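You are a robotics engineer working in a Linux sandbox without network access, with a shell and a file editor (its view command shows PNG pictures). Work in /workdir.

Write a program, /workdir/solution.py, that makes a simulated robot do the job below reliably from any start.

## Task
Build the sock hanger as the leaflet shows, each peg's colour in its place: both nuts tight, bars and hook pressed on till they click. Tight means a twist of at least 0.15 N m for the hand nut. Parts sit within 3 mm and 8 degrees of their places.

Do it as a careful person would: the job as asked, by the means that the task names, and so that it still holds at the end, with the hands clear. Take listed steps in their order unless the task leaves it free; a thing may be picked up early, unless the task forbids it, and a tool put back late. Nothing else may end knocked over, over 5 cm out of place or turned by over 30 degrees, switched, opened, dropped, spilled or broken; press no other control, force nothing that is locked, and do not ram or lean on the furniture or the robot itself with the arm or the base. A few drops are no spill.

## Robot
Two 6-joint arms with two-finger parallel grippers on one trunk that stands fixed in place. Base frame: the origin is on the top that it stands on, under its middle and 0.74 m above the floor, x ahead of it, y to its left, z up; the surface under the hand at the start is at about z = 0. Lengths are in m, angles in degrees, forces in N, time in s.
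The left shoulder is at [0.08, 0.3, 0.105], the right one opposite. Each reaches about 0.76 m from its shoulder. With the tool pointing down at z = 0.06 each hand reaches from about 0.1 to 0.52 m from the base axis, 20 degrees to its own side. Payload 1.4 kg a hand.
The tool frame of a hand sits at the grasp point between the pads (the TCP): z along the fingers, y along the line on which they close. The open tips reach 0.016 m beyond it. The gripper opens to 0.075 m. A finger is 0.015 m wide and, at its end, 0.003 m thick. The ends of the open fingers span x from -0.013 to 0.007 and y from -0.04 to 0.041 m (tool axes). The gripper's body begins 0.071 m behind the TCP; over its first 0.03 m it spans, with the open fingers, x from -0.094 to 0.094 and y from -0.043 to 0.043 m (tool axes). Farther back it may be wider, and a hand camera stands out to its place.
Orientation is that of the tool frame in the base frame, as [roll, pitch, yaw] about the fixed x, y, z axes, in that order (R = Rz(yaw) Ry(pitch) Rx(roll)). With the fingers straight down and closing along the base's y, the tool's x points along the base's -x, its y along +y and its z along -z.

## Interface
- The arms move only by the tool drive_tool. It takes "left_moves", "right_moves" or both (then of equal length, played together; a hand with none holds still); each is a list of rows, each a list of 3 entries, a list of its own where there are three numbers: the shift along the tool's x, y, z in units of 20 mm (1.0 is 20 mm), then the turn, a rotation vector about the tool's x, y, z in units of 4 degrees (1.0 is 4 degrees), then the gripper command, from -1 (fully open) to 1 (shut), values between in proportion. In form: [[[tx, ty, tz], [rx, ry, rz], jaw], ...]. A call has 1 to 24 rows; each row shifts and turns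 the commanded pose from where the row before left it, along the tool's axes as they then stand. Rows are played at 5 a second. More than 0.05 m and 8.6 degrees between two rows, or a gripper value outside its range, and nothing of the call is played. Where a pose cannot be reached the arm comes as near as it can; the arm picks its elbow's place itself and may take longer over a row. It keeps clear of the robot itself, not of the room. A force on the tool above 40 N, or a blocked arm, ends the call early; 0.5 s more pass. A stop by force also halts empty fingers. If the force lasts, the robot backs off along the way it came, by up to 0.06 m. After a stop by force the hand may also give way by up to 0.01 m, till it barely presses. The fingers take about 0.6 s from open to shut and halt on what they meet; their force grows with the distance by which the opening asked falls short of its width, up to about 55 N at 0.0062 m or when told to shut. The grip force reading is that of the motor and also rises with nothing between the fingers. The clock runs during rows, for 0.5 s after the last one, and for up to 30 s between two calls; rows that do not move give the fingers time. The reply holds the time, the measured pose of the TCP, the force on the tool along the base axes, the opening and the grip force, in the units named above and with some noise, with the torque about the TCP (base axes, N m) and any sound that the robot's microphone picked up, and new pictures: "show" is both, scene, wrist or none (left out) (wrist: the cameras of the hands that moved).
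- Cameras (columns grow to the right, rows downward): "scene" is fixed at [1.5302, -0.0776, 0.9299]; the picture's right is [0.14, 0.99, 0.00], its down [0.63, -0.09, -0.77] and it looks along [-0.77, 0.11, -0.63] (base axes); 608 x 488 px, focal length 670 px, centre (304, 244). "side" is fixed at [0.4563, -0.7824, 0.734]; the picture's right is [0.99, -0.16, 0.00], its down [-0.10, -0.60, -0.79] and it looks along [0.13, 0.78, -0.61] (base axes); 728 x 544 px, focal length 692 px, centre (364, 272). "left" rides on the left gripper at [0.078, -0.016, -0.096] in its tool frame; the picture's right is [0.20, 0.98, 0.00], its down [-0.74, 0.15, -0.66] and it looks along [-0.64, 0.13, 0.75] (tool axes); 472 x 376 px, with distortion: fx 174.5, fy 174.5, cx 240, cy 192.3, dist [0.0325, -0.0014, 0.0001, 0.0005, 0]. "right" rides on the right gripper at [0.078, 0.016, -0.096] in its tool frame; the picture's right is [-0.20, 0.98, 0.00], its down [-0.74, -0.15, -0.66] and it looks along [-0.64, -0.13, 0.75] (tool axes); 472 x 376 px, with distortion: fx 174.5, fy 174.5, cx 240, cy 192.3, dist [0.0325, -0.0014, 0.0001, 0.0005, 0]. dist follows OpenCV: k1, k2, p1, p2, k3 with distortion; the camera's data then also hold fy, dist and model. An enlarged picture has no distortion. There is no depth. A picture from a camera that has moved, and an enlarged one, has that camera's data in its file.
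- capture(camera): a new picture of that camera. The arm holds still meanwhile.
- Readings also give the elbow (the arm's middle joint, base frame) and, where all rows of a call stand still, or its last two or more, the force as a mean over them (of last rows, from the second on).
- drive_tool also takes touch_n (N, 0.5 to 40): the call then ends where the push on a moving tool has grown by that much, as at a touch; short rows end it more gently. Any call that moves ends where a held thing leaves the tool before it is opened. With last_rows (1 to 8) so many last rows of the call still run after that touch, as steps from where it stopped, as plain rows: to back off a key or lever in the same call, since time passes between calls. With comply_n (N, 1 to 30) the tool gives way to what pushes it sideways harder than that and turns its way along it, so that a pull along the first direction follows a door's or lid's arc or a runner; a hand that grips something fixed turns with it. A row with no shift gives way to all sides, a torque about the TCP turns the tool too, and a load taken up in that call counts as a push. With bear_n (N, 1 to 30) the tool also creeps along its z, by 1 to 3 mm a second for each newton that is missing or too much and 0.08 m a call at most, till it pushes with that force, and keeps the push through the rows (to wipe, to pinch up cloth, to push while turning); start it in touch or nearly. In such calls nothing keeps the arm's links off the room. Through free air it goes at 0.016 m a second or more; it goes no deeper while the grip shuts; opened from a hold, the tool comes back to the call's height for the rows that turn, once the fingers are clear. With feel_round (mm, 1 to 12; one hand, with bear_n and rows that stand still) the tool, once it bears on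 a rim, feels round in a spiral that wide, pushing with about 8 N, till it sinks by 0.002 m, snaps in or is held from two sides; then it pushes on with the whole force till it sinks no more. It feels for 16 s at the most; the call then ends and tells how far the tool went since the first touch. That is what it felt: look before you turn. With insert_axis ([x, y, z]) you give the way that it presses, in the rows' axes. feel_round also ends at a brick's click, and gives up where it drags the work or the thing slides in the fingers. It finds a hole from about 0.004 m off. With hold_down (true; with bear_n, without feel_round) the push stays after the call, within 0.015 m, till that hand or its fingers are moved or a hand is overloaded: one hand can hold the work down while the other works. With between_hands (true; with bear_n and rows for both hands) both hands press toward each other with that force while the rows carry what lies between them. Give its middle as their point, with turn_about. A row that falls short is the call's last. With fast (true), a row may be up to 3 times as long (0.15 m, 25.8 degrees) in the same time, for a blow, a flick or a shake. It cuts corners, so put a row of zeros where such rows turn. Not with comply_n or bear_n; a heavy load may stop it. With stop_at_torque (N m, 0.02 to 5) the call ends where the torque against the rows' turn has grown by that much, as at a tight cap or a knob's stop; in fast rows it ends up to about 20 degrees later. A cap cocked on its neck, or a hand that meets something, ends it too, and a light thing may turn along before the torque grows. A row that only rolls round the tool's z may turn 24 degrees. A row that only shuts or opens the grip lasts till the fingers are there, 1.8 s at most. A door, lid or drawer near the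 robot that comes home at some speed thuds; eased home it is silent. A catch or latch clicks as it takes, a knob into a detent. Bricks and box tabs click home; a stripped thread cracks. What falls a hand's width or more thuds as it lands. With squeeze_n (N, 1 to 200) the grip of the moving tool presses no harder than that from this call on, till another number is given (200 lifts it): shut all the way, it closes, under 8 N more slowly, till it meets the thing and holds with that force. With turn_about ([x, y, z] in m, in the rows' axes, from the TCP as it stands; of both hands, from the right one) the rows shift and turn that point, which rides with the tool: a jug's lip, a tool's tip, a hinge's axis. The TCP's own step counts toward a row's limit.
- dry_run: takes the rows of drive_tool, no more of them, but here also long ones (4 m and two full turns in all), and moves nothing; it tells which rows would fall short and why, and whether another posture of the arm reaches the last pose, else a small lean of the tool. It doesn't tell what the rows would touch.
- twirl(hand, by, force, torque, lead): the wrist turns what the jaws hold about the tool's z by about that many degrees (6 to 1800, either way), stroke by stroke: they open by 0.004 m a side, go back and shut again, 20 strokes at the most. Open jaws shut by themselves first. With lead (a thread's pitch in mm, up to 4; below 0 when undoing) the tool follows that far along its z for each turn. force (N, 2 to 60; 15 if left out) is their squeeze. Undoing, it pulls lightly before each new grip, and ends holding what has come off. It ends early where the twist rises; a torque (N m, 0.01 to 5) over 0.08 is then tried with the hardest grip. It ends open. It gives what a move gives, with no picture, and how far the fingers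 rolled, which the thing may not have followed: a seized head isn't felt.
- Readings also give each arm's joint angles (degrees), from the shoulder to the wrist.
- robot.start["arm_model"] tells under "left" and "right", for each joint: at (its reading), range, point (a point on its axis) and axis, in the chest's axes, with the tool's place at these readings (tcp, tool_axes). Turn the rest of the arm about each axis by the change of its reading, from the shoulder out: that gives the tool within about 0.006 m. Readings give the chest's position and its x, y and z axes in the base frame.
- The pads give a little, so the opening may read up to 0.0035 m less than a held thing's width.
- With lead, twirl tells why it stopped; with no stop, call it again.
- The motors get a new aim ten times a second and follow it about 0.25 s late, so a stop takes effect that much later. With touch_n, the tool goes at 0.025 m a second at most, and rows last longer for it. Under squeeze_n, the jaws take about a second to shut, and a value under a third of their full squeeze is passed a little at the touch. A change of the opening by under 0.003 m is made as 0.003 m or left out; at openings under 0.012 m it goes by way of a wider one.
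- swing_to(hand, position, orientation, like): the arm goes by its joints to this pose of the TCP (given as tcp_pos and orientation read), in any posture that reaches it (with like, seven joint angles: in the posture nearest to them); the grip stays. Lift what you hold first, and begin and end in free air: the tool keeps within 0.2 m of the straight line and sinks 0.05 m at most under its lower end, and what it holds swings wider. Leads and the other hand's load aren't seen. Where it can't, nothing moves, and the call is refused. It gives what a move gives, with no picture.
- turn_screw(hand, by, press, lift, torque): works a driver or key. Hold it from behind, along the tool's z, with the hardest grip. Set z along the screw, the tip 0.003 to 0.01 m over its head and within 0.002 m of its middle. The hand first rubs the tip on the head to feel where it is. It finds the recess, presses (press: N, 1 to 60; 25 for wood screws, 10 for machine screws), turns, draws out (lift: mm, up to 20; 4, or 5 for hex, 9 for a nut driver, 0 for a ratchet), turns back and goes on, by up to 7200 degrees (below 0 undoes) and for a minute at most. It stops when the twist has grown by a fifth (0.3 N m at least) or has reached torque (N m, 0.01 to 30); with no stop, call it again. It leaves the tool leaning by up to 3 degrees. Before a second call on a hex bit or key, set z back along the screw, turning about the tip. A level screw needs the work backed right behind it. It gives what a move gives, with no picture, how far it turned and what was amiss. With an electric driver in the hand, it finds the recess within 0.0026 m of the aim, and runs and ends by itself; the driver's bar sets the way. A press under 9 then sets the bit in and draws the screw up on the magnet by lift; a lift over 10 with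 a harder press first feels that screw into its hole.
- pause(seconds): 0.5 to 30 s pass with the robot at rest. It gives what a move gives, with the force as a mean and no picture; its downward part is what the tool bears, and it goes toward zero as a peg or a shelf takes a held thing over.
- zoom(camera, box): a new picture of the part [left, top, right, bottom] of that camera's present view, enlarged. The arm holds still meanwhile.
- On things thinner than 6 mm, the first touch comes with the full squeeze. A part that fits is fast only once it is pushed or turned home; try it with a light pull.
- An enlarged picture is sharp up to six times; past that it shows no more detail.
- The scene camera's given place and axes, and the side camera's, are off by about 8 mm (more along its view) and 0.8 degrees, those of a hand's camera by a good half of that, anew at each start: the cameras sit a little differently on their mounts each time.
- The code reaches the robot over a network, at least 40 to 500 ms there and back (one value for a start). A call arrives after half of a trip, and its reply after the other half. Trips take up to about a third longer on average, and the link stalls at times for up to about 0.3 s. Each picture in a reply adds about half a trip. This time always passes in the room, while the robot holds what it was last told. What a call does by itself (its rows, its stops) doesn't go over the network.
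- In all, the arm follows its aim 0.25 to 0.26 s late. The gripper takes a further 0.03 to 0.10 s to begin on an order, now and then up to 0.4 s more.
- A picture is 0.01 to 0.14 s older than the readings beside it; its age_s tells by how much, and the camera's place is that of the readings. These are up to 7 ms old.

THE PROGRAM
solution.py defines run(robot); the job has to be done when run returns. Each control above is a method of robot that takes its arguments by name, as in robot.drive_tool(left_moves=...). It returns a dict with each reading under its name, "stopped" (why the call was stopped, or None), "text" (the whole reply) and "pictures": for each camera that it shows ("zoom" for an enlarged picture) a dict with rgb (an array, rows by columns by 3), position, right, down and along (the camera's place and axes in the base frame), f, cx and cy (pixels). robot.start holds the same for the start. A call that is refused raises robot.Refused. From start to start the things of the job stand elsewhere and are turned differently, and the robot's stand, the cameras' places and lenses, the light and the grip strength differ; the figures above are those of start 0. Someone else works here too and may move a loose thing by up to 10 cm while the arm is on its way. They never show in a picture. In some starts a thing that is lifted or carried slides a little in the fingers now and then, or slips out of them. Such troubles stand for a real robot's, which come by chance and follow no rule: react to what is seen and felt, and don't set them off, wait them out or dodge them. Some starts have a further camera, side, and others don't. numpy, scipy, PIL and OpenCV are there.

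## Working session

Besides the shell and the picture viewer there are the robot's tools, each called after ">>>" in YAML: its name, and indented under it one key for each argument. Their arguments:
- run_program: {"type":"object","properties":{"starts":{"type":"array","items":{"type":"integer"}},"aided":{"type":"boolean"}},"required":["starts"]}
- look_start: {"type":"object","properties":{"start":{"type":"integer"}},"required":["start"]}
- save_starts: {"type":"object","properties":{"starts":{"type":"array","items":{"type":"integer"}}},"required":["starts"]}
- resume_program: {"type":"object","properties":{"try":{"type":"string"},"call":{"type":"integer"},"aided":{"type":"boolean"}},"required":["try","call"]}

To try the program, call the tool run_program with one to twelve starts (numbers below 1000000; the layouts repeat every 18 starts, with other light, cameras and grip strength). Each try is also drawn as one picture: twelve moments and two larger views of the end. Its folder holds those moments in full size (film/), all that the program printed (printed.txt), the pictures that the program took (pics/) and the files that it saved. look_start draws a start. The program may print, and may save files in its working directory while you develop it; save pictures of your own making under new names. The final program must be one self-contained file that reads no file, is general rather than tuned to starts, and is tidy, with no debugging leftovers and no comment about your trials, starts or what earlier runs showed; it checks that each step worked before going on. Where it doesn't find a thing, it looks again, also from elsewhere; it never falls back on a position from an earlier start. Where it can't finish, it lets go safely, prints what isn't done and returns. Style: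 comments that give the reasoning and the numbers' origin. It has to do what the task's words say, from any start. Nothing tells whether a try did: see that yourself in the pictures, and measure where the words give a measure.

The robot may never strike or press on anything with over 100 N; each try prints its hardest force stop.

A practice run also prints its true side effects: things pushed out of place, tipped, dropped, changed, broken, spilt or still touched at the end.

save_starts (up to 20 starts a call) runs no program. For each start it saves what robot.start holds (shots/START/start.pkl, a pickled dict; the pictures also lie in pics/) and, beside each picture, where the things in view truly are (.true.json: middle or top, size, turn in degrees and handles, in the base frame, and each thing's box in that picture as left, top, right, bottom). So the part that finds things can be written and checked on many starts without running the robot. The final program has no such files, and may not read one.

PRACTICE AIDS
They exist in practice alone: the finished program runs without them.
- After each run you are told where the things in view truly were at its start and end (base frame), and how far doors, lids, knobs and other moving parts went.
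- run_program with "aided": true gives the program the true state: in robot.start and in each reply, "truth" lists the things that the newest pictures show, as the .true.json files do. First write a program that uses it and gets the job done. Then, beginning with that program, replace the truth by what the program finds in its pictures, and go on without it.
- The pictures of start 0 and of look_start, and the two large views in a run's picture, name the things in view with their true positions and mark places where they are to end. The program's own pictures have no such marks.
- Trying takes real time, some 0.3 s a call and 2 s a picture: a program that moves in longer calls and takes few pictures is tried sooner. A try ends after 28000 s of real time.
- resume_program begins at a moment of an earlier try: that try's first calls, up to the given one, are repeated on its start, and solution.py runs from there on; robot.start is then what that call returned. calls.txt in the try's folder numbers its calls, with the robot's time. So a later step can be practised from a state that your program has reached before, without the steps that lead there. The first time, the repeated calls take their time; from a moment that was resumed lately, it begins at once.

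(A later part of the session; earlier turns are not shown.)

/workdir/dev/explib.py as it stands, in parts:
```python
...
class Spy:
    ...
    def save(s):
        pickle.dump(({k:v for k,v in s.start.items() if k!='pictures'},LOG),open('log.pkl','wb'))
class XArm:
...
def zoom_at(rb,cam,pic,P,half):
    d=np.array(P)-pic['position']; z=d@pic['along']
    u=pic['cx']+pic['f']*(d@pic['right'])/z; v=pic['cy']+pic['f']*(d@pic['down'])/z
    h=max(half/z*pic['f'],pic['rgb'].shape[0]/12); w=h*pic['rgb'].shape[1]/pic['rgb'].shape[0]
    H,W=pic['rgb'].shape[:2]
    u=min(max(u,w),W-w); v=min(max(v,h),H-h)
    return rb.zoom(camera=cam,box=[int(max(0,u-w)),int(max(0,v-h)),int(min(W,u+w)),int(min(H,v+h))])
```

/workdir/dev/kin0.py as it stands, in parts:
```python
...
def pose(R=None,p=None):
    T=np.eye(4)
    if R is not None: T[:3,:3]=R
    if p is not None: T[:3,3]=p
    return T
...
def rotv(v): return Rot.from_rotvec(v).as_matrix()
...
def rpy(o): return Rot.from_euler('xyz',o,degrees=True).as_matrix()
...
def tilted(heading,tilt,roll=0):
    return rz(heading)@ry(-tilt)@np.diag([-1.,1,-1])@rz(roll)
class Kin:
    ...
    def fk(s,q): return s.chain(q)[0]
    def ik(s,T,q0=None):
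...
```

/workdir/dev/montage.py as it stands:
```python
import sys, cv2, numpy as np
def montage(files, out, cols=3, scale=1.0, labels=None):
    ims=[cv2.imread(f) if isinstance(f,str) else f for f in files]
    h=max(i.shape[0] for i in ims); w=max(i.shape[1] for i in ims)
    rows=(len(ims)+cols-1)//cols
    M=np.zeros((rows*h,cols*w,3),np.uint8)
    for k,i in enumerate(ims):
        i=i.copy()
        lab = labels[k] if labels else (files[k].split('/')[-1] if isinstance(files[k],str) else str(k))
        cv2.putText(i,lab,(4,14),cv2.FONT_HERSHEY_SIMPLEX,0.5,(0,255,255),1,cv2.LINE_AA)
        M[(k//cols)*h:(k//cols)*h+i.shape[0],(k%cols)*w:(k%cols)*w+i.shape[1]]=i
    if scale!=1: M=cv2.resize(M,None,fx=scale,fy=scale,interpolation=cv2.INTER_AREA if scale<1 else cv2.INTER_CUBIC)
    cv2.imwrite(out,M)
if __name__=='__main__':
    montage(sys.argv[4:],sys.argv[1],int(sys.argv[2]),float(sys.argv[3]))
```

View /workdir/view/a.png

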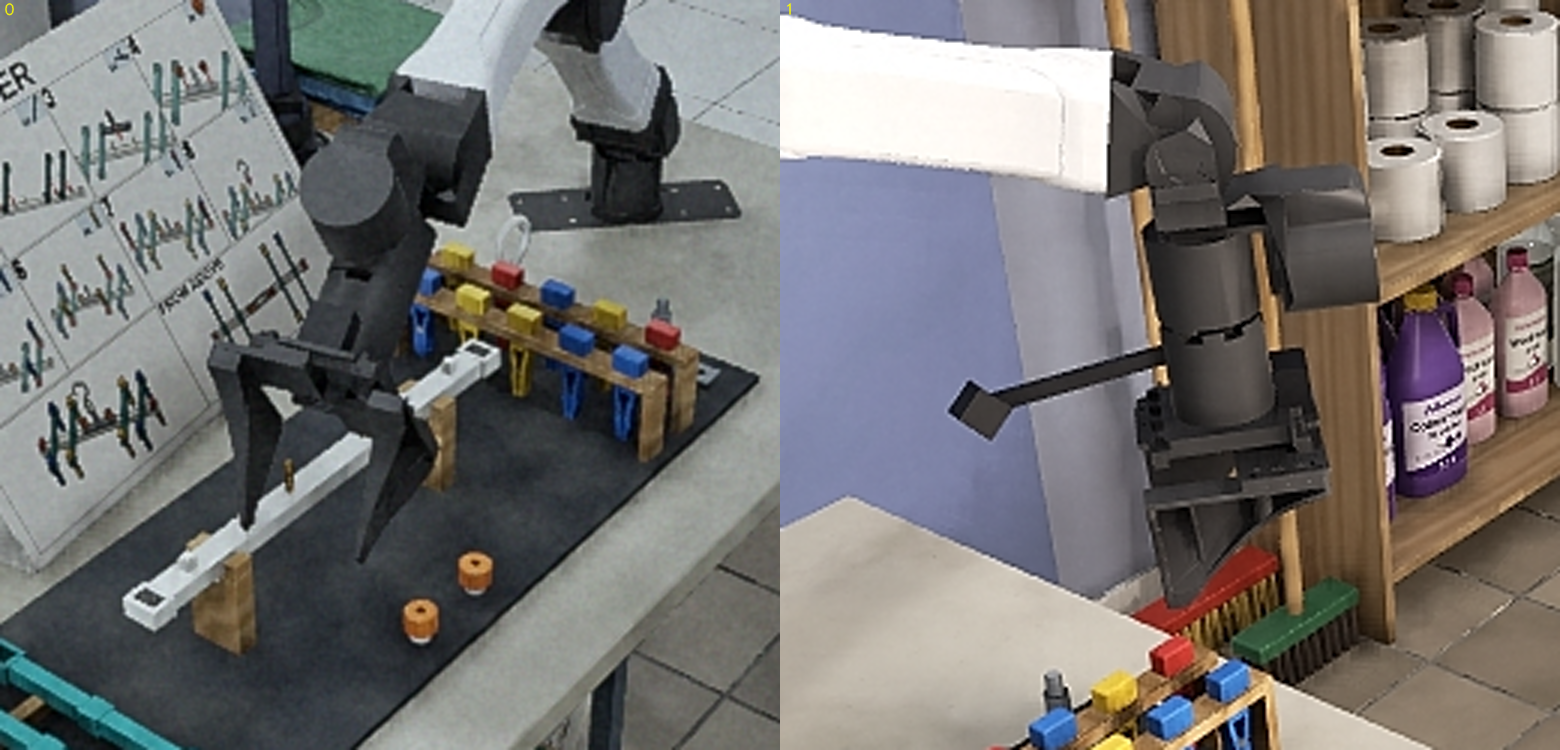

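```bash
cd /workdir
cat > dev/e3.py << 'EOF'
def run(robot):
    rb=Spy(robot); L=XArm(rb,'left'); R=XArm(rb,'right')
    def go(A,T,**kw):
        q,e=A.K.ik(T)
        if e>1e-4: print('UNREACH',T[:3,3],e); return None
        return A.go(T,**kw)
    def look(p,hd,tilt,zs,roll=0):
        r=go(L,pose(tilted(hd,tilt,roll),p),show='wrist')
        if r:
            for P,h in zs: zoom_at(rb,'left',r['pictures']['left'],P,h)
    try:
        go(L,pose(tilted(0,15),[0.37,0.295,0.17]))
        POST=(.318,.269,.035); HOOK=(.218,.175,.045)
        look([0.29,0.29,0.14],0,0,[(POST,.055),((.356,.218,.055),.045)])
        look([0.33,0.33,0.14],-70,10,[(POST,.055),((.389,.25,.055),.045)])
        look([0.24,0.25,0.14],-80,5,[(HOOK,.045),((.259,.12,.055),.045)])
        look([0.23,0.16,0.15],-20,0,[(HOOK,.045),((.291,.153,.055),.045)])
        look([0.36,0.15,0.14],-40,0,[((.398,.112,.085),.02),((.355,.154,.085),.02)])
        look([0.43,0.08,0.14],-40,12,[((.398,.112,.085),.02),((.423,.087,.09),.02),((.461,.049,.09),.02)])
        look([0.47,0.10,0.15],-85,30,[((.423,.087,.07),.045),((.4905,.0195,.1),.025)])
        look([0.47,0.0,0.15],10,35,[((.461,.049,.08),.03),((.4905,.0195,.1),.025),((.566,.084,.02),.02)])
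        look([0.55,-0.02,0.16],-35,42,[((.5435,-.0335,.1),.03),((.636,-.126,.085),.03),((.608,.042,.02),.02)])
        T=pose(tilted(-35,35),[0.50,0.02,0.17]); go(L,T)
        for ax in range(3):
            for d in [1,1,1,1,1,1,-1,-1,-1,-1,-1,-1,-1,-1,1,1]:
                T=T.copy(); T[ax,3]+=d*0.001; L.go(T)
        L.go(T,hold=10)
        # fingers, seen from outside and inside
        go(L,pose(tilted(-20,40),[0.48,0.17,0.2]))
        for roll,jaw in ((0,-1),(0,1),(80,1),(-80,-1)):
            L.jaw=jaw; r=go(L,pose(tilted(-20,40,roll),[0.48,0.17,0.2]),hold=4,show='wrist')
            P=(L.cmd@[-0.02,0,-0.06,1])[:3]
            zoom_at(rb,'scene',rb.start['pictures']['scene'],P,.12); zoom_at(rb,'side',rb.start['pictures']['side'],P,.12)
        # camera against the mat's free end
        go(L,pose(tilted(-10,85),[0.55,0.22,0.2]))
        r=go(L,pose(tilted(-10,85),[0.55,0.22,0.16]))
        r=go(R,pose(tilted(-40,70),[0.36,-0.50,0.15]),show='both')
        r=go(R,pose(tilted(-40,88),[0.36,-0.50,0.12]))
        r=go(R,pose(tilted(-40,88),[0.36,-0.50,0.062]),step=0.004,touch_n=6,show='both')
        R.go(R.cmd,hold=3)
    finally:
        rb.save()
EOF
cat dev/kin0.py dev/explib.py dev/e3.py > solution.py
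```

```text
(no output)
```

>>> run_program:
  starts: [2]

```text
start 2: the program ran to its end; ended at 104 s after 100 calls; force stops 0; side effects: pa peg4 is still touched; picture: runs/005_start2/film.png
truly, at the start (base frame, m): hanging peg middle [0.387, 0.187, 0.055], turned 135.0 degrees; hanging peg middle [0.29, 0.089, 0.055], turned 135.0 degrees; hanging peg middle [0.324, 0.185, 0.055], turned 135.0 degrees; hanging peg middle [0.42, 0.219, 0.055], turned 135.0 degrees; hanging peg middle [0.322, 0.122, 0.055], turned 135.0 degrees; hanging peg middle [0.356, 0.218, 0.055], turned 135.0 degrees; hanging peg middle [0.259, 0.12, 0.055], turned 135.0 degrees; hanging peg middle [0.355, 0.154, 0.055], turned 135.0 degrees; hanging peg middle [0.389, 0.25, 0.055], turned 135.0 degrees; hanging peg middle [0.291, 0.153, 0.055], turned 135.0 degrees; hanger post middle [0.318, 0.269, 0.038], turned -135.0 degrees; cross bar middle [0.761, -0.252, 0.027], turned 135.0 degrees; cross bar middle [0.732, -0.223, 0.027], turned 135.0 degrees; cross bar middle [0.703, -0.194, 0.027], turned 135.0 degrees; cross bar middle [0.674, -0.165, 0.027], turned 135.0 degrees; hand nut middle [0.608, 0.042, 0.019], turned 135.0 degrees
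truly, at the end (base frame, m): hanging peg middle [0.388, 0.187, 0.052], turned 135.0 degrees; hanging peg middle [0.29, 0.089, 0.052], turned 135.0 degrees; hanging peg middle [0.324, 0.185, 0.052], turned 135.0 degrees; hanging peg middle [0.419, 0.219, 0.052], turned 135.0 degrees; hanging peg middle [0.322, 0.122, 0.052], turned 135.0 degrees; hanging peg middle [0.356, 0.218, 0.052], turned 135.0 degrees; hanging peg middle [0.259, 0.12, 0.052], turned 135.0 degrees; hanging peg middle [0.355, 0.154, 0.052], turned 135.0 degrees; hanging peg middle [0.389, 0.25, 0.052], turned 135.0 degrees; hanging peg middle [0.291, 0.153, 0.052], turned 135.0 degrees; hanger post middle [0.318, 0.269, 0.037], turned -135.0 degrees; cross bar middle [0.761, -0.252, 0.026], turned 135.0 degrees; cross bar middle [0.732, -0.223, 0.026], turned 135.0 degrees; cross bar middle [0.703, -0.194, 0.026], turned 135.0 degrees; cross bar middle [0.674, -0.165, 0.026], turned 135.0 degrees; hand nut middle [0.608, 0.042, 0.019], turned 135.0 degrees
 F [-5.3, 3.9, -3.5] w 0.075 
71 left t 62.4 pos [0.4996 0.0214 0.1785] err mm [-0.4  1.4  3.5] deg [-0.  -0.5 -0.1] F [2.4, -1.2, 1.8] w 0.075 
72 left t 63.3 pos [0.4997 0.0219 0.1754] err mm [-0.3  1.9  1.4] deg [ 0.1 -0.2 -0. ] F [0.8, -1.0, 0.8] w 0.075 
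73 left t 64.1 pos [0.4992 0.0217 0.1741] err mm [-0.8  1.7  1.1] deg [ 0.2 -0.1 -0.1] F [2.8, -1.9, 1.3] w 0.075 
74 left t 65.0 pos [0.4992 0.0217 0.1739] err mm [-0.8  1.7  1.9] deg [ 0.3 -0.1 -0.1] F [1.1, 0.1, 1.4] w 0.075 
75 left t 65.8 pos [0.4993 0.0215 0.1714] err mm [-0.7  1.5  0.4] deg [ 0.3  0.  -0.1] F [3.8, -2.5, 2.7] w 0.075 
76 left t 66.7 pos [0.4996 0.0216 0.1695] err mm [-0.4  1.6 -0.5] deg [ 0.4  0.1 -0. ] F [5.6, -3.7, 3.1] w 0.075 
77 left t 67.6 pos [0.4997 0.0214 0.1676] err mm [-0.3  1.4 -1.4] deg [ 0.4  0.2 -0.1] F [2.8, -2.1, 1.6] w 0.075 
78 left t 68.4 pos [0.4997 0.0214 0.1654] err mm [-0.3  1.4 -2.6] deg [ 0.5  0.3 -0. ] F [2.7, -1.6, 1.6] w 0.075 
79 left t 69.3 pos [0.4998 0.0216 0.1654] err mm [-0.2  1.6 -3.6] deg [ 0.5  0.3 -0. ] F [3.0, -1.3, 0.9] w 0.075 
80 left t 70.2 pos [0.4998 0.0217 0.1654] err mm [-0.2  1.7 -4.6] deg [ 0.5  0.3 -0. ] F [0.0, -0.3, 0.4] w 0.075 
81 left t 73.0 pos [0.4998 0.0217 0.1655] err mm [-0.2  1.7 -4.5] deg [ 0.5  0.3 -0. ] F [-0.1, 0.4, 0.1] w 0.075 
82 left t 74.9 pos [0.4801 0.1699 0.1964] err mm [ 0.1 -0.1 -3.6] deg [ 0.4  0.7 -0.1] F [0.0, 0.3, -1.4] w 0.075 
83 left t 76.5 pos [0.4804 0.1705 0.1967] err mm [ 0.4  0.5 -3.3] deg [0.4 0.7 0. ] F [3.0, -0.9, 0.9] w 0.075 
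86 left t 79.2 pos [0.4803 0.1706 0.1963] err mm [ 0.3  0.6 -3.7] deg [ 0.3  0.5 -0. ] F [1.7, -0.9, 1.1] w 0.0 
89 left t 84.0 pos [0.4804 0.1701 0.1959] err mm [ 0.4  0.1 -4.1] deg [-0.1  1.   0.3] F [3.0, -1.4, 1.6] w 0.0 
93 left t 92.1 pos [0.4811 0.1691 0.1957] err mm [ 1.1 -0.9 -4.3] deg [ 0.5  0.8 -0.1] F [3.0, -1.1, 0.7] w 0.075 
96 left t 96.3 pos [0.549  0.2191 0.2077] err mm [-1.  -0.9  7.7] deg [-0.6 -0.5  0.4] F [0.1, 0.7, 3.2] w 0.075 
97 left t 97.4 pos [0.5515 0.22   0.1843] err mm [ 1.5  0.  24.3] deg [-1.  -3.5  0.5] F [-0.3, -0.3, 3.1] w 0.075 
98 right t 100.8 pos [ 0.3609 -0.499   0.1507] err mm [0.9 1.  0.7] deg [0.1 0.3 0.6] F [1.4, -0.2, 1.5] w 0.075 
99 right t 102.3 pos [ 0.3616 -0.5005  0.1226] err mm [ 1.6 -0.5  2.6] deg [ 0.5 -0.6  0.3] F [-0.3, -0.6, 2.3] w 0.075 
UNREACH [ 0.36  -0.5    0.062] 0.018487837778226504
100 right t 103.8 pos [ 0.3616 -0.5004  0.1224] err mm [ 1.6 -0.4  2.4] deg [ 0.5 -0.5  0.4] F [0.0, -0.9, 2.1] w 0.075
```

```bash
cd /workdir; cat runs/005*/printed.txt | cut -c1-150; ls runs/005*/pics | grep png | tr '\n' ' '
```

```text
1 left t 1.2 pos [0.3705 0.2947 0.1692] err mm [ 0.5 -0.3 -0.8] deg [-0.4  0.9 -0. ] F [5.8, 0.2, 3.3] w 0.075 
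2 left t 2.5 pos [0.2955 0.2918 0.1415] err mm [5.5 1.8 1.5] deg [-0.2 -0.2 -0.1] F [2.8, 0.6, 1.5] w 0.075 
5 left t 6.1 pos [0.3326 0.3293 0.1379] err mm [ 2.6 -0.7 -2.1] deg [ 0.3 -0.1  0. ] F [0.1, 0.1, -0.8] w 0.075 
8 left t 8.3 pos [0.244  0.2478 0.1415] err mm [ 4.  -2.2  1.5] deg [-0.6 -0.2  0. ] F [3.5, 0.8, 3.0] w 0.075 
11 left t 11.7 pos [0.2295 0.1598 0.1495] err mm [-0.5 -0.2 -0.5] deg [-0.6  0.  -0.2] F [-3.0, 2.4, -3.9] w 0.075 
14 left t 13.8 pos [0.3576 0.1496 0.1415] err mm [-2.4 -0.4  1.5] deg [-0.5 -0.4 -0. ] F [-6.5, 2.1, -2.8] w 0.075 
17 left t 16.0 pos [0.4255 0.0839 0.1443] err mm [-4.5  3.9  4.3] deg [ 0.4 -0.2  0.1] F [-6.8, 3.9, -3.5] w 0.075 
21 left t 19.2 pos [0.469  0.0982 0.1534] err mm [-1.  -1.8  3.4] deg [-0.2 -1.  -0. ] F [-1.1, -0.5, 0.1] w 0.075 
24 left t 23.6 pos [0.4697 0.0008 0.1538] err mm [-0.3  0.8  3.8] deg [-0.8 -0.4 -0.6] F [-7.3, 6.8, -4.3] w 0.075 
28 left t 26.6 pos [ 0.5485 -0.0218  0.1668] err mm [-1.5 -1.8  6.8] deg [-0.5 -0.9  0.3] F [-9.1, 5.6, -3.8] w 0.075 
32 left t 28.6 pos [0.5014 0.0182 0.1646] err mm [ 1.4 -1.8 -5.4] deg [0.1 0.2 0.3] F [6.8, -4.3, 2.9] w 0.075 
33 left t 29.5 pos [0.5011 0.0187 0.1636] err mm [ 0.1 -1.3 -6.4] deg [0.2 0.2 0.3] F [4.2, -2.6, 1.8] w 0.075 
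34 left t 30.4 pos [0.5009 0.019  0.1632] err mm [-1.1 -1.  -6.8] deg [0.2 0.3 0.3] F [-3.4, 1.0, -2.2] w 0.075 
35 left t 31.2 pos [0.5011 0.0193 0.1634] err mm [-1.9 -0.7 -6.6] deg [0.2 0.3 0.3] F [-2.4, 0.8, -1.5] w 0.075 
36 left t 32.2 pos [0.5022 0.0201 0.1713] err mm [-1.8  0.1  1.3] deg [ 0.  -0.3  0.1] F [-7.7, 4.7, -4.6] w 0.075 
37 left t 33.0 pos [0.5036 0.0205 0.1737] err mm [-1.4  0.5  3.7] deg [-0.2 -0.7  0.2] F [-7.8, 3.9, -4.7] w 0.075 
38 left t 33.9 pos [0.5049 0.0202 0.1756] err mm [-1.1  0.2  5.6] deg [-0.2 -0.8  0.2] F [-3.5, 1.4, -1.8] w 0.075 
39 left t 34.7 pos [0.5048 0.0199 0.1757] err mm [-0.2 -0.1  5.7] deg [-0.2 -0.9  0.2] F [-3.3, 1.4, -1.9] w 0.075 
40 left t 35.6 pos [0.5048 0.02   0.1758] err mm [0.8 0.  5.8] deg [-0.2 -0.9  0.2] F [0.6, -2.0, 1.3] w 0.075 
41 left t 36.5 pos [0.5038 0.0201 0.1736] err mm [0.8 0.1 3.6] deg [-0.1 -0.6  0.1] F [2.6, -1.9, 1.4] w 0.075 
42 left t 37.3 pos [0.5023 0.0206 0.1696] err mm [ 0.3  0.6 -0.4] deg [0.3 0.  0.1] F [1.8, -1.8, 2.3] w 0.075 
43 left t 38.2 pos [0.5009 0.0207 0.1666] err mm [-0.1  0.7 -3.4] deg [0.5 0.3 0.1] F [4.1, -2.0, 2.0] w 0.075 
44 left t 39.0 pos [0.4992 0.0214 0.1613] err mm [-0.8  1.4 -8.7] deg [0.9 1.  0. ] F [6.2, -3.0, 1.9] w 0.075 
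45 left t 39.9 pos [0.4988 0.0215 0.1615] err mm [-0.2  1.5 -8.5] deg [0.9 1.  0. ] F [4.5, -2.4, 1.2] w 0.075 
46 left t 40.8 pos [0.4979 0.0218 0.1611] err mm [-0.1  1.8 -8.9] deg [0.9 1.  0. ] F [5.2, -2.7, 2.2] w 0.075 
47 left t 41.6 pos [0.4983 0.0227 0.1612] err mm [-0.7  2.7 -8.8] deg [0.9 1.  0.1] F [-0.4, -0.5, -2.0] w 0.075 
48 left t 42.5 pos [0.4982 0.0224 0.161 ] err mm [-1.8  2.4 -9. ] deg [0.9 1.  0. ] F [-2.2, 0.2, -1.7] w 0.075 
49 left t 43.3 pos [0.4983 0.0225 0.1613] err mm [-1.7  1.5 -8.7] deg [0.8 0.9 0. ] F [-1.2, 0.5, -1.4] w 0.075 
50 left t 44.2 pos [0.4983 0.0225 0.1613] err mm [-1.7  0.5 -8.7] deg [0.8 0.9 0. ] F [-0.7, 0.2, -0.9] w 0.075 
51 left t 45.0 pos [0.4988 0.0232 0.1614] err mm [-1.2  0.2 -8.6] deg [0.8 0.9 0.1] F [-0.9, 0.3, 0.2] w 0.075 
52 left t 46.0 pos [0.4989 0.0236 0.1617] err mm [-1.1 -0.4 -8.3] deg [0.8 0.9 0.1] F [4.7, -3.8, 2.4] w 0.075 
53 left t 46.9 pos [0.4989 0.0236 0.1615] err mm [-1.1 -1.4 -8.5] deg [0.8 0.9 0.1] F [0.8, -0.8, 0.2] w 0.075 
54 left t 47.7 pos [0.4996 0.0247 0.162 ] err mm [-0.4 -1.3 -8. ] deg [0.8 0.9 0.1] F [3.3, -2.0, 1.9] w 0.075 
55 left t 48.6 pos [0.4996 0.0246 0.1618] err mm [-0.4 -0.4 -8.2] deg [0.8 0.9 0.1] F [0.6, -0.6, -0.5] w 0.075 
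56 left t 49.5 pos [0.4993 0.0242 0.1621] err mm [-0.7  0.2 -7.9] deg [0.8 0.9 0.1] F [-0.1, 0.1, -2.1] w 0.075 
57 left t 50.3 pos [0.4993 0.0237 0.1623] err mm [-0.7  0.7 -7.7] deg [0.8 0.8 0. ] F [-2.0, 1.1, -2.0] w 0.075 
58 left t 51.2 pos [0.499  0.0232 0.1626] err mm [-1.   1.2 -7.4] deg [0.8 0.8 0.1] F [0.7, -0.4, 0.1] w 0.075 
59 left t 52.1 pos [0.4994 0.0225 0.1642] err mm [-0.6  1.5 -5.8] deg [ 0.7  0.5 -0. ] F [-2.0, 1.8, -2.1] w 0.075 
60 left t 52.9 pos [0.4992 0.0221 0.1644] err mm [-0.8  2.1 -5.6] deg [ 0.7  0.5 -0. ] F [-1.5, 0.9, -1.4] w 0.075 
61 left t 53.8 pos [0.5006 0.0214 0.1675] err mm [ 0.6  2.4 -2.5] deg [ 0.3  0.  -0. ] F [-2.2, 1.6, -1.5] w 0.075 
62 left t 54.7 pos [0.5004 0.021  0.1675] err mm [ 0.4  3.  -2.5] deg [ 0.3  0.  -0. ] F [-2.3, 1.6, -1.4] w 0.075 
63 left t 55.5 pos [0.5016 0.0206 0.1714] err mm [1.6 1.6 1.4] deg [ 0.  -0.4 -0.1] F [-3.7, 2.6, -2.4] w 0.075 
64 left t 56.4 pos [0.502  0.0211 0.1718] err mm [2.  1.1 1.8] deg [-0.  -0.5 -0. ] F [0.3, 0.1, 0.2] w 0.075 
65 left t 57.2 pos [0.5017 0.0208 0.1718] err mm [1.7 0.8 0.8] deg [-0.  -0.5 -0. ] F [-0.1, -0.1, -0.6] w 0.075 
66 left t 58.1 pos [0.5011 0.0208 0.1714] err mm [ 1.1  0.8 -0.6] deg [ 0.1 -0.3 -0.1] F [-2.8, 1.7, -2.0] w 0.075 
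67 left t 59.0 pos [0.5008 0.0209 0.1739] err mm [0.8 0.9 0.9] deg [-0.  -0.5 -0.1] F [-4.2, 2.4, -2.6] w 0.075 
68 left t 59.8 pos [0.5008 0.0208 0.176 ] err mm [0.8 0.8 2. ] deg [-0.1 -0.6 -0.1] F [-0.5, 1.5, -1.1] w 0.075 
69 left t 60.7 pos [0.5008 0.0207 0.176 ] err mm [0.8 0.7 1. ] deg [-0.1 -0.6 -0.1] F [-0.8, 1.0, -0.2] w 0.075 
70 left t 61.5 pos [0.5001 0.0215 0.179 ] err mm [0.1 1.5 3. ] deg [-0.1 -0.5 -0.1] F [-5.3, 3.9, -3.5] w 0.075 
71 left t 62.4 pos [0.4996 0.0214 0.1785] err mm [-0.4  1.4  3.5] deg [-0.  -0.5 -0.1] F [2.4, -1.2, 1.8] w 0.075 
72 left t 63.3 pos [0.4997 0.0219 0.1754] err mm [-0.3  1.9  1.4] deg [ 0.1 -0.2 -0. ] F [0.8, -1.0, 0.8] w 0.075 
73 left t 64.1 pos [0.4992 0.0217 0.1741] err mm [-0.8  1.7  1.1] deg [ 0.2 -0.1 -0.1] F [2.8, -1.9, 1.3] w 0.075 
74 left t 65.0 pos [0.4992 0.0217 0.1739] err mm [-0.8  1.7  1.9] deg [ 0.3 -0.1 -0.1] F [1.1, 0.1, 1.4] w 0.075 
75 left t 65.8 pos [0.4993 0.0215 0.1714] err mm [-0.7  1.5  0.4] deg [ 0.3  0.  -0.1] F [3.8, -2.5, 2.7] w 0.075 
76 left t 66.7 pos [0.4996 0.0216 0.1695] err mm [-0.4  1.6 -0.5] deg [ 0.4  0.1 -0. ] F [5.6, -3.7, 3.1] w 0.075 
77 left t 67.6 pos [0.4997 0.0214 0.1676] err mm [-0.3  1.4 -1.4] deg [ 0.4  0.2 -0.1] F [2.8, -2.1, 1.6] w 0.075 
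78 left t 68.4 pos [0.4997 0.0214 0.1654] err mm [-0.3  1.4 -2.6] deg [ 0.5  0.3 -0. ] F [2.7, -1.6, 1.6] w 0.075 
79 left t 69.3 pos [0.4998 0.0216 0.1654] err mm [-0.2  1.6 -3.6] deg [ 0.5  0.3 -0. ] F [3.0, -1.3, 0.9] w 0.075 
80 left t 70.2 pos [0.4998 0.0217 0.1654] err mm [-0.2  1.7 -4.6] deg [ 0.5  0.3 -0. ] F [0.0, -0.3, 0.4] w 0.075 
81 left t 73.0 pos [0.4998 0.0217 0.1655] err mm [-0.2  1.7 -4.5] deg [ 0.5  0.3 -0. ] F [-0.1, 0.4, 0.1] w 0.075 
82 left t 74.9 pos [0.4801 0.1699 0.1964] err mm [ 0.1 -0.1 -3.6] deg [ 0.4  0.7 -0.1] F [0.0, 0.3, -1.4] w 0.075 
83 left t 76.5 pos [0.4804 0.1705 0.1967] err mm [ 0.4  0.5 -3.3] deg [0.4 0.7 0. ] F [3.0, -0.9, 0.9] w 0.075 
86 left t 79.2 pos [0.4803 0.1706 0.1963] err mm [ 0.3  0.6 -3.7] deg [ 0.3  0.5 -0. ] F [1.7, -0.9, 1.1] w 0.0 
89 left t 84.0 pos [0.4804 0.1701 0.1959] err mm [ 0.4  0.1 -4.1] deg [-0.1  1.   0.3] F [3.0, -1.4, 1.6] w 0.0 
93 left t 92.1 pos [0.4811 0.1691 0.1957] err mm [ 1.1 -0.9 -4.3] deg [ 0.5  0.8 -0.1] F [3.0, -1.1, 0.7] w 0.075 
96 left t 96.3 pos [0.549  0.2191 0.2077] err mm [-1.  -0.9  7.7] deg [-0.6 -0.5  0.4] F [0.1, 0.7, 3.2] w 0.075 
97 left t 97.4 pos [0.5515 0.22   0.1843] err mm [ 1.5  0.  24.3] deg [-1.  -3.5  0.5] F [-0.3, -0.3, 3.1] w 0.075 
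98 right t 100.8 pos [ 0.3609 -0.499   0.1507] err mm [0.9 1.  0.7] deg [0.1 0.3 0.6] F [1.4, -0.2, 1.5] w 0.075 
99 right t 102.3 pos [ 0.3616 -0.5005  0.1226] err mm [ 1.6 -0.5  2.6] deg [ 0.5 -0.6  0.3] F [-0.3, -0.6, 2.3] w 0.075 
UNREACH [ 0.36  -0.5    0.062] 0.018487837778226504
100 right t 103.8 pos [ 0.3616 -0.5004  0.1224] err mm [ 1.6 -0.4  2.4] deg [ 0.5 -0.5  0.4] F [0.0, -0.9, 2.1] w 0.075 
000_left.png 000_right.png 000_scene.png 000_side.png 002_left.png 003_zoom.png 004_zoom.png 005_left.png 007_zoom.png 008_zoom.png 009_left.png 010_zoom.png 011_zoom.png 012_left.png 014_zoom.png 015_zoom.png 016_left.png 017_zoom.png 018_zoom.png 019_left.png 020_zoom.png 021_zoom.png 022_zoom.png 024_left.png 025_zoom.png 026_zoom.png 027_left.png 029_zoom.png 030_zoom.png 031_zoom.png 032_left.png 033_zoom.png 034_zoom.png 035_zoom.png 096_left.png 098_zoom.png 099_zoom.png 100_left.png 101_zoom.png 102_zoom.png 103_left.png 105_zoom.png 106_zoom.png 107_left.png 109_left.png 110_zoom.png 111_zoom.png 115_right.png 115_scene.png 
```

```bash
cd /workdir; cat > dev/jlog.py << 'EOF'
import sys; sys.path.insert(0,'dev')
from kin0 import *
def jl(run,h,lo=0,hi=9999):
    st,LOG=pickle.load(open(run+'/log.pkl','rb'))
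    K=Kin(st,h); T=K.T0.copy(); T=pose(rpy(st[h+'_orientation']),st[h+'_tcp_pos']); q=K.at; out=[]
    for n,name,kw,r in LOG:
        if name=='drive_tool' and h+'_moves' in kw:
            for t,w,j in kw[h+'_moves']:
                T=T@pose(rotv(np.radians(4*np.array(w))),0.02*np.array(t))
            q,e=K.ik(T,q); m=np.array(r[h+'_joint angles'])[[0,1,3,4,5,6]]
            if lo<=n<=hi: print(n,np.degrees(q).round(1),(m-np.degrees(q)).round(1),((np.array(r[h+'_tcp_pos'])-T[:3,3])*1e3).round(1), ((K.fk(np.radians(m))[:3,3]-r[h+'_tcp_pos'])*1e3).round(1))
if __name__=='__main__': jl(sys.argv[1],sys.argv[2],int(sys.argv[3]),int(sys.argv[4]))
EOF
python3 dev/jlog.py runs/005_start2 left 0 49;python3 dev/jlog.py runs/005_start2 left 65 99; head -20 runs/005_start2/calls.txt; P=runs/005_start2/pics; python3 dev/montage.py view/a.png 4 1 $P/00[3478]_zoom.png $P/01[014578]_zoom.png $P/02[01]_zoom.png;  python3 dev/montage.py view/b.png 4 1 $P/02[2569]_zoom.png $P/03[01345]_zoom.png $P/096_left.png $P/100_left.png $P/032_left.png
```

```text
1 [ 0.9  4.8 88.6 71.6 90.2  0.9] [-0.1  1.  -1.   0.9 -0.4 -0.1] [ 0.5 -0.3 -0.8] [ 0.1 -0.3  0.2]
2 [  2.1   0.5 100.7  78.8  90.    2.1] [-0.5  1.  -1.4  0.2 -0.2 -0.6] [5.5 1.8 1.5] [-0.  -0.1  0.1]
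5 [ -3.4   0.  100.1  77.   80.4 -73.2] [ 0.4  0.4  0.  -0.6  0.4  0.4] [ 2.6 -0.7 -2.1] [ 0.2 -0.1  0.3]
8 [ 23.1 -16.1 114.3  79.1  85.8 -56.8] [-0.3  0.6 -0.9 -0.1 -0.5 -0.3] [ 4.  -2.2  1.5] [-0.2  0.1  0.1]
11 [ 36.2  -2.  100.9  81.1  90.   16.3] [-0.1 -0.4  0.5 -0.4 -0.5 -0.5] [-0.5 -0.2 -0.5] [-0.3  0.2 -0.1]
14 [ 28.1  24.3  71.6  84.1  90.  -11.9] [ 0.1 -1.1  1.  -0.5 -0.2  0.2] [-2.4 -0.4  1.5] [-0.   0.3  0.5]
17 [30.9 37.7 49.9 80.5 88.1 -8.9] [ 0.1 -1.6  1.7 -0.   0.5 -0. ] [-4.5  3.9  4.3] [-0.2 -0.2 -0.3]
21 [ 20.9  35.6  52.5  77.7  63.3 -60.7] [ 0.3 -1.2  1.3 -1.1  0.2  0.2] [-1.  -1.8  3.4] [-0.1  0.4  0.1]
24 [ 41.4  43.2  41.7  71.6 116.6  45.8] [-0.2 -1.6  1.9 -1.5 -0.5 -0.6] [-0.3  0.8  3.8] [0.2 0.3 0.7]
28 [32.9 50.4 31.3 56.3 88.6 -1.6] [ 0.3 -1.2  1.1 -0.8  0.5  0.4] [-1.5 -1.8  6.8] [-0.1  0.2  0. ]
32 [32.1 37.2 48.9 59.  88.4 -2.3] [ 0.2  0.3  0.7 -0.9  0.2  0.3] [ 1.4 -1.8 -5.4] [-0.4 -0.  -0.1]
33 [32.1 37.5 48.4 59.2 88.3 -2.4] [ 0.2 -0.   1.3 -1.1  0.3  0.4] [ 0.1 -1.3 -6.4] [-0.3 -0.4  0.3]
34 [32.  37.8 47.8 59.4 88.3 -2.4] [ 0.2 -0.3  1.9 -1.2  0.3  0.4] [-1.1 -1.  -6.8] [0.  0.3 0.5]
35 [31.9 38.1 47.3 59.6 88.2 -2.5] [ 0.3 -0.6  2.4 -1.4  0.4  0.5] [-1.9 -0.7 -6.6] [-0.2 -0.   0.3]
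36 [31.9 38.4 46.8 59.8 88.2 -2.6] [ 0.2 -0.8  1.1 -0.6  0.3  0.2] [-1.8  0.1  1.3] [-0.1 -0.5  0.5]
37 [31.8 38.8 46.2 60.  88.2 -2.6] [ 0.2 -1.2  1.3 -0.7  0.3  0.1] [-1.4  0.5  3.7] [-0.4 -0.4  0.4]
38 [31.7 39.1 45.7 60.3 88.1 -2.7] [ 0.2 -1.2  0.9 -0.7  0.4  0.2] [-1.1  0.2  5.6] [-0.  -0.   0.7]
39 [31.8 38.8 46.2 60.1 88.2 -2.6] [ 0.2 -0.8  0.4 -0.5  0.4  0.1] [-0.2 -0.1  5.7] [-0.2 -0.3 -0.3]
40 [31.9 38.5 46.8 59.8 88.2 -2.6] [ 0.  -0.5 -0.3 -0.1  0.3  0.1] [0.8 0.  5.8] [ 0.   0.2 -0. ]
41 [31.9 38.1 47.3 59.6 88.2 -2.5] [ 0.1 -0.1 -0.4  0.1  0.4  0. ] [0.8 0.1 3.6] [-0.1  0.1 -0.2]
42 [32.  37.8 47.8 59.4 88.3 -2.4] [-0.   0.2 -0.2  0.3  0.3 -0.1] [ 0.3  0.6 -0.4] [-0.1  0.5 -0.4]
43 [32.1 37.5 48.4 59.2 88.3 -2.4] [ 0.   0.5 -0.4  0.4  0.3 -0.1] [-0.1  0.7 -3.4] [ 0.3 -0.   0.4]
44 [32.1 37.2 48.9 59.  88.4 -2.3] [-0.   0.6  0.5  0.2  0.2 -0.2] [-0.8  1.4 -8.7] [ 0.1  0.5 -0.1]
45 [32.2 36.9 49.4 58.8 88.4 -2.3] [-0.   0.6  0.5  0.1  0.2 -0.2] [-0.2  1.5 -8.5] [-0.4 -0.2 -0.2]
46 [32.3 36.6 49.9 58.6 88.4 -2.2] [-0.1  0.6  0.4  0.1  0.2 -0.3] [-0.1  1.8 -8.9] [-0.  -0.1  0.8]
47 [32.2 36.9 49.4 58.8 88.4 -2.3] [-0.1  0.3  1.  -0.1  0.2 -0.2] [-0.7  2.7 -8.8] [-0.1 -0.1  0.1]
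48 [32.1 37.2 48.9 59.  88.4 -2.3] [-0.   0.   1.5 -0.3  0.2 -0.2] [-1.8  2.4 -9. ] [-0.   0.2  0.3]
49 [32.  37.  49.2 58.8 88.3 -2.4] [ 0.1  0.2  1.2 -0.1  0.3 -0.1] [-1.7  1.5 -8.7] [-0.1  0.1  0. ]
65 [32.1 37.3 48.4 59.3 88.4 -2.3] [-0.1 -0.2  0.3 -0.5  0.1 -0.3] [1.7 0.8 0.8] [0.1 0.3 0.4]
66 [32.1 37.4 48.  59.6 88.4 -2.3] [-0.  -0.3  0.7 -0.6  0.1 -0.3] [ 1.1  0.8 -0.6] [-0.4 -0.1  0.4]
67 [32.1 37.6 47.6 59.9 88.4 -2.3] [-0.  -0.5  0.5 -0.6  0.1 -0.3] [0.8 0.9 0.9] [ 0.2 -0.4  1. ]
68 [32.1 37.7 47.1 60.3 88.4 -2.3] [-0.  -0.6  0.7 -0.7  0.1 -0.3] [0.8 0.8 2. ] [-0.2 -0.   0.1]
69 [32.1 37.8 46.6 60.6 88.4 -2.3] [-0.  -0.7  1.1 -1.   0.1 -0.3] [0.8 0.7 1. ] [ 0.  -0.1  0.7]
70 [32.1 37.9 46.2 60.9 88.4 -2.3] [-0.  -0.8  0.9 -0.6  0.1 -0.3] [0.1 1.5 3. ] [-0.3 -0.2  0. ]
71 [32.1 37.8 46.6 60.6 88.4 -2.3] [-0.  -0.7  0.6 -0.3  0.1 -0.3] [-0.4  1.4  3.5] [-0.   0.  -0.1]
72 [32.1 37.7 47.1 60.3 88.4 -2.3] [-0.  -0.6  0.6 -0.2  0.1 -0.3] [-0.3  1.9  1.4] [-0.5 -0.2  0.4]
73 [32.1 37.6 47.6 59.9 88.4 -2.3] [-0.  -0.5  0.3  0.1  0.1 -0.3] [-0.8  1.7  1.1] [-0.1  0.   0.7]
74 [32.1 37.4 48.  59.6 88.4 -2.3] [-0.  -0.2  0.   0.4  0.1 -0.3] [-0.8  1.7  1.9] [-0.2  0.1 -0.6]
75 [32.1 37.3 48.4 59.3 88.4 -2.3] [-0.  -0.2  0.1  0.2  0.1 -0.3] [-0.7  1.5  0.4] [ 0.2 -0.   0.7]
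76 [32.1 37.2 48.9 59.  88.4 -2.3] [-0.  -0.1  0.1  0.2  0.1 -0.3] [-0.4  1.6 -0.5] [-0.2 -0.1  0.2]
77 [32.1 37.1 49.3 58.7 88.4 -2.3] [-0.   0.1  0.   0.2  0.1 -0.3] [-0.3  1.4 -1.4] [ 0.1 -0.1 -0.1]
78 [32.1 37.  49.7 58.3 88.4 -2.3] [-0.   0.2  0.1  0.4  0.1 -0.3] [-0.3  1.4 -2.6] [-0.3  0.1 -0.5]
79 [32.1 37.1 49.3 58.7 88.4 -2.3] [-0.   0.1  0.5  0.   0.1 -0.3] [-0.2  1.6 -3.6] [-0.4 -0.1 -0.5]
80 [32.1 37.2 48.9 59.  88.4 -2.3] [-0.   0.   0.9 -0.3  0.1 -0.3] [-0.2  1.7 -4.6] [-0.4 -0.2 -0.5]
81 [32.1 37.2 48.9 59.  88.4 -2.3] [-0.  -0.1  0.9 -0.3  0.1 -0.3] [-0.2  1.7 -4.5] [-0.5 -0.1  0.3]
82 [16.6 11.3 81.4 47.3 87.8 -2.6] [ 0.1  0.6 -0.3  0.6  0.2 -0.1] [ 0.1 -0.1 -3.6] [-0.1  0.2 -0. ]
83 [16.6 11.3 81.4 47.3 87.8 -2.6] [-0.   0.6 -0.3  0.6  0.2 -0.1] [ 0.4  0.5 -3.3] [-0.2  0.3 -0.3]
86 [16.6 11.3 81.4 47.3 87.8 -2.6] [-0.   0.4  0.1  0.2  0.1 -0.1] [ 0.3  0.6 -3.7] [-0.2 -0.1 -0.2]
89 [ 23.7   4.3  94.7  41.   92.4 -77.2] [-0.2  0.7 -0.4  0.6 -0.3  0.5] [ 0.4  0.1 -4.1] [-0.   0.5  0.3]
92 [10.1  7.8 89.  43.7 83.7 54.6] [ 0.2  0.8 -0.4  0.5  0.3 -0.4] [ 0.8  0.2 -4.7] [-0.4 -0.4 -0.5]
93 [ 9.1  5.6 93.2 41.6 83.  71.6] [ 0.2  1.  -0.7  0.7  0.4 -0.1] [ 1.1 -0.9 -4.3] [0.4 0.4 0.3]
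96 [  8.9   2.4 125.7 -33.1  88.9  -0.1] [ 0.3 -0.8 -0.4  0.5  0.7  0.6] [-1.  -0.9  7.7] [0.  0.1 0.3]
97 [  8.9   7.1 131.  -43.1  88.9  -0.1] [ 0.1 -1.7 -0.7 -1.3  0.6  0.5] [ 1.5 -0.  24.3] [0.2 0.3 0.8]
1 1.2 s drive_tool
2 2.5 s drive_tool
3 2.7 s zoom
4 2.9 s zoom
5 6.1 s drive_tool
6 6.3 s zoom
7 6.5 s zoom
8 8.3 s drive_tool
9 8.5 s zoom
10 8.7 s zoom
11 11.7 s drive_tool
12 11.9 s zoom
13 12.1 s zoom
14 13.8 s drive_tool
15 14.1 s zoom
16 14.3 s zoom
17 16.0 s drive_tool
18 16.2 s zoom
19 16.5 s zoom
20 16.7 s zoom
```

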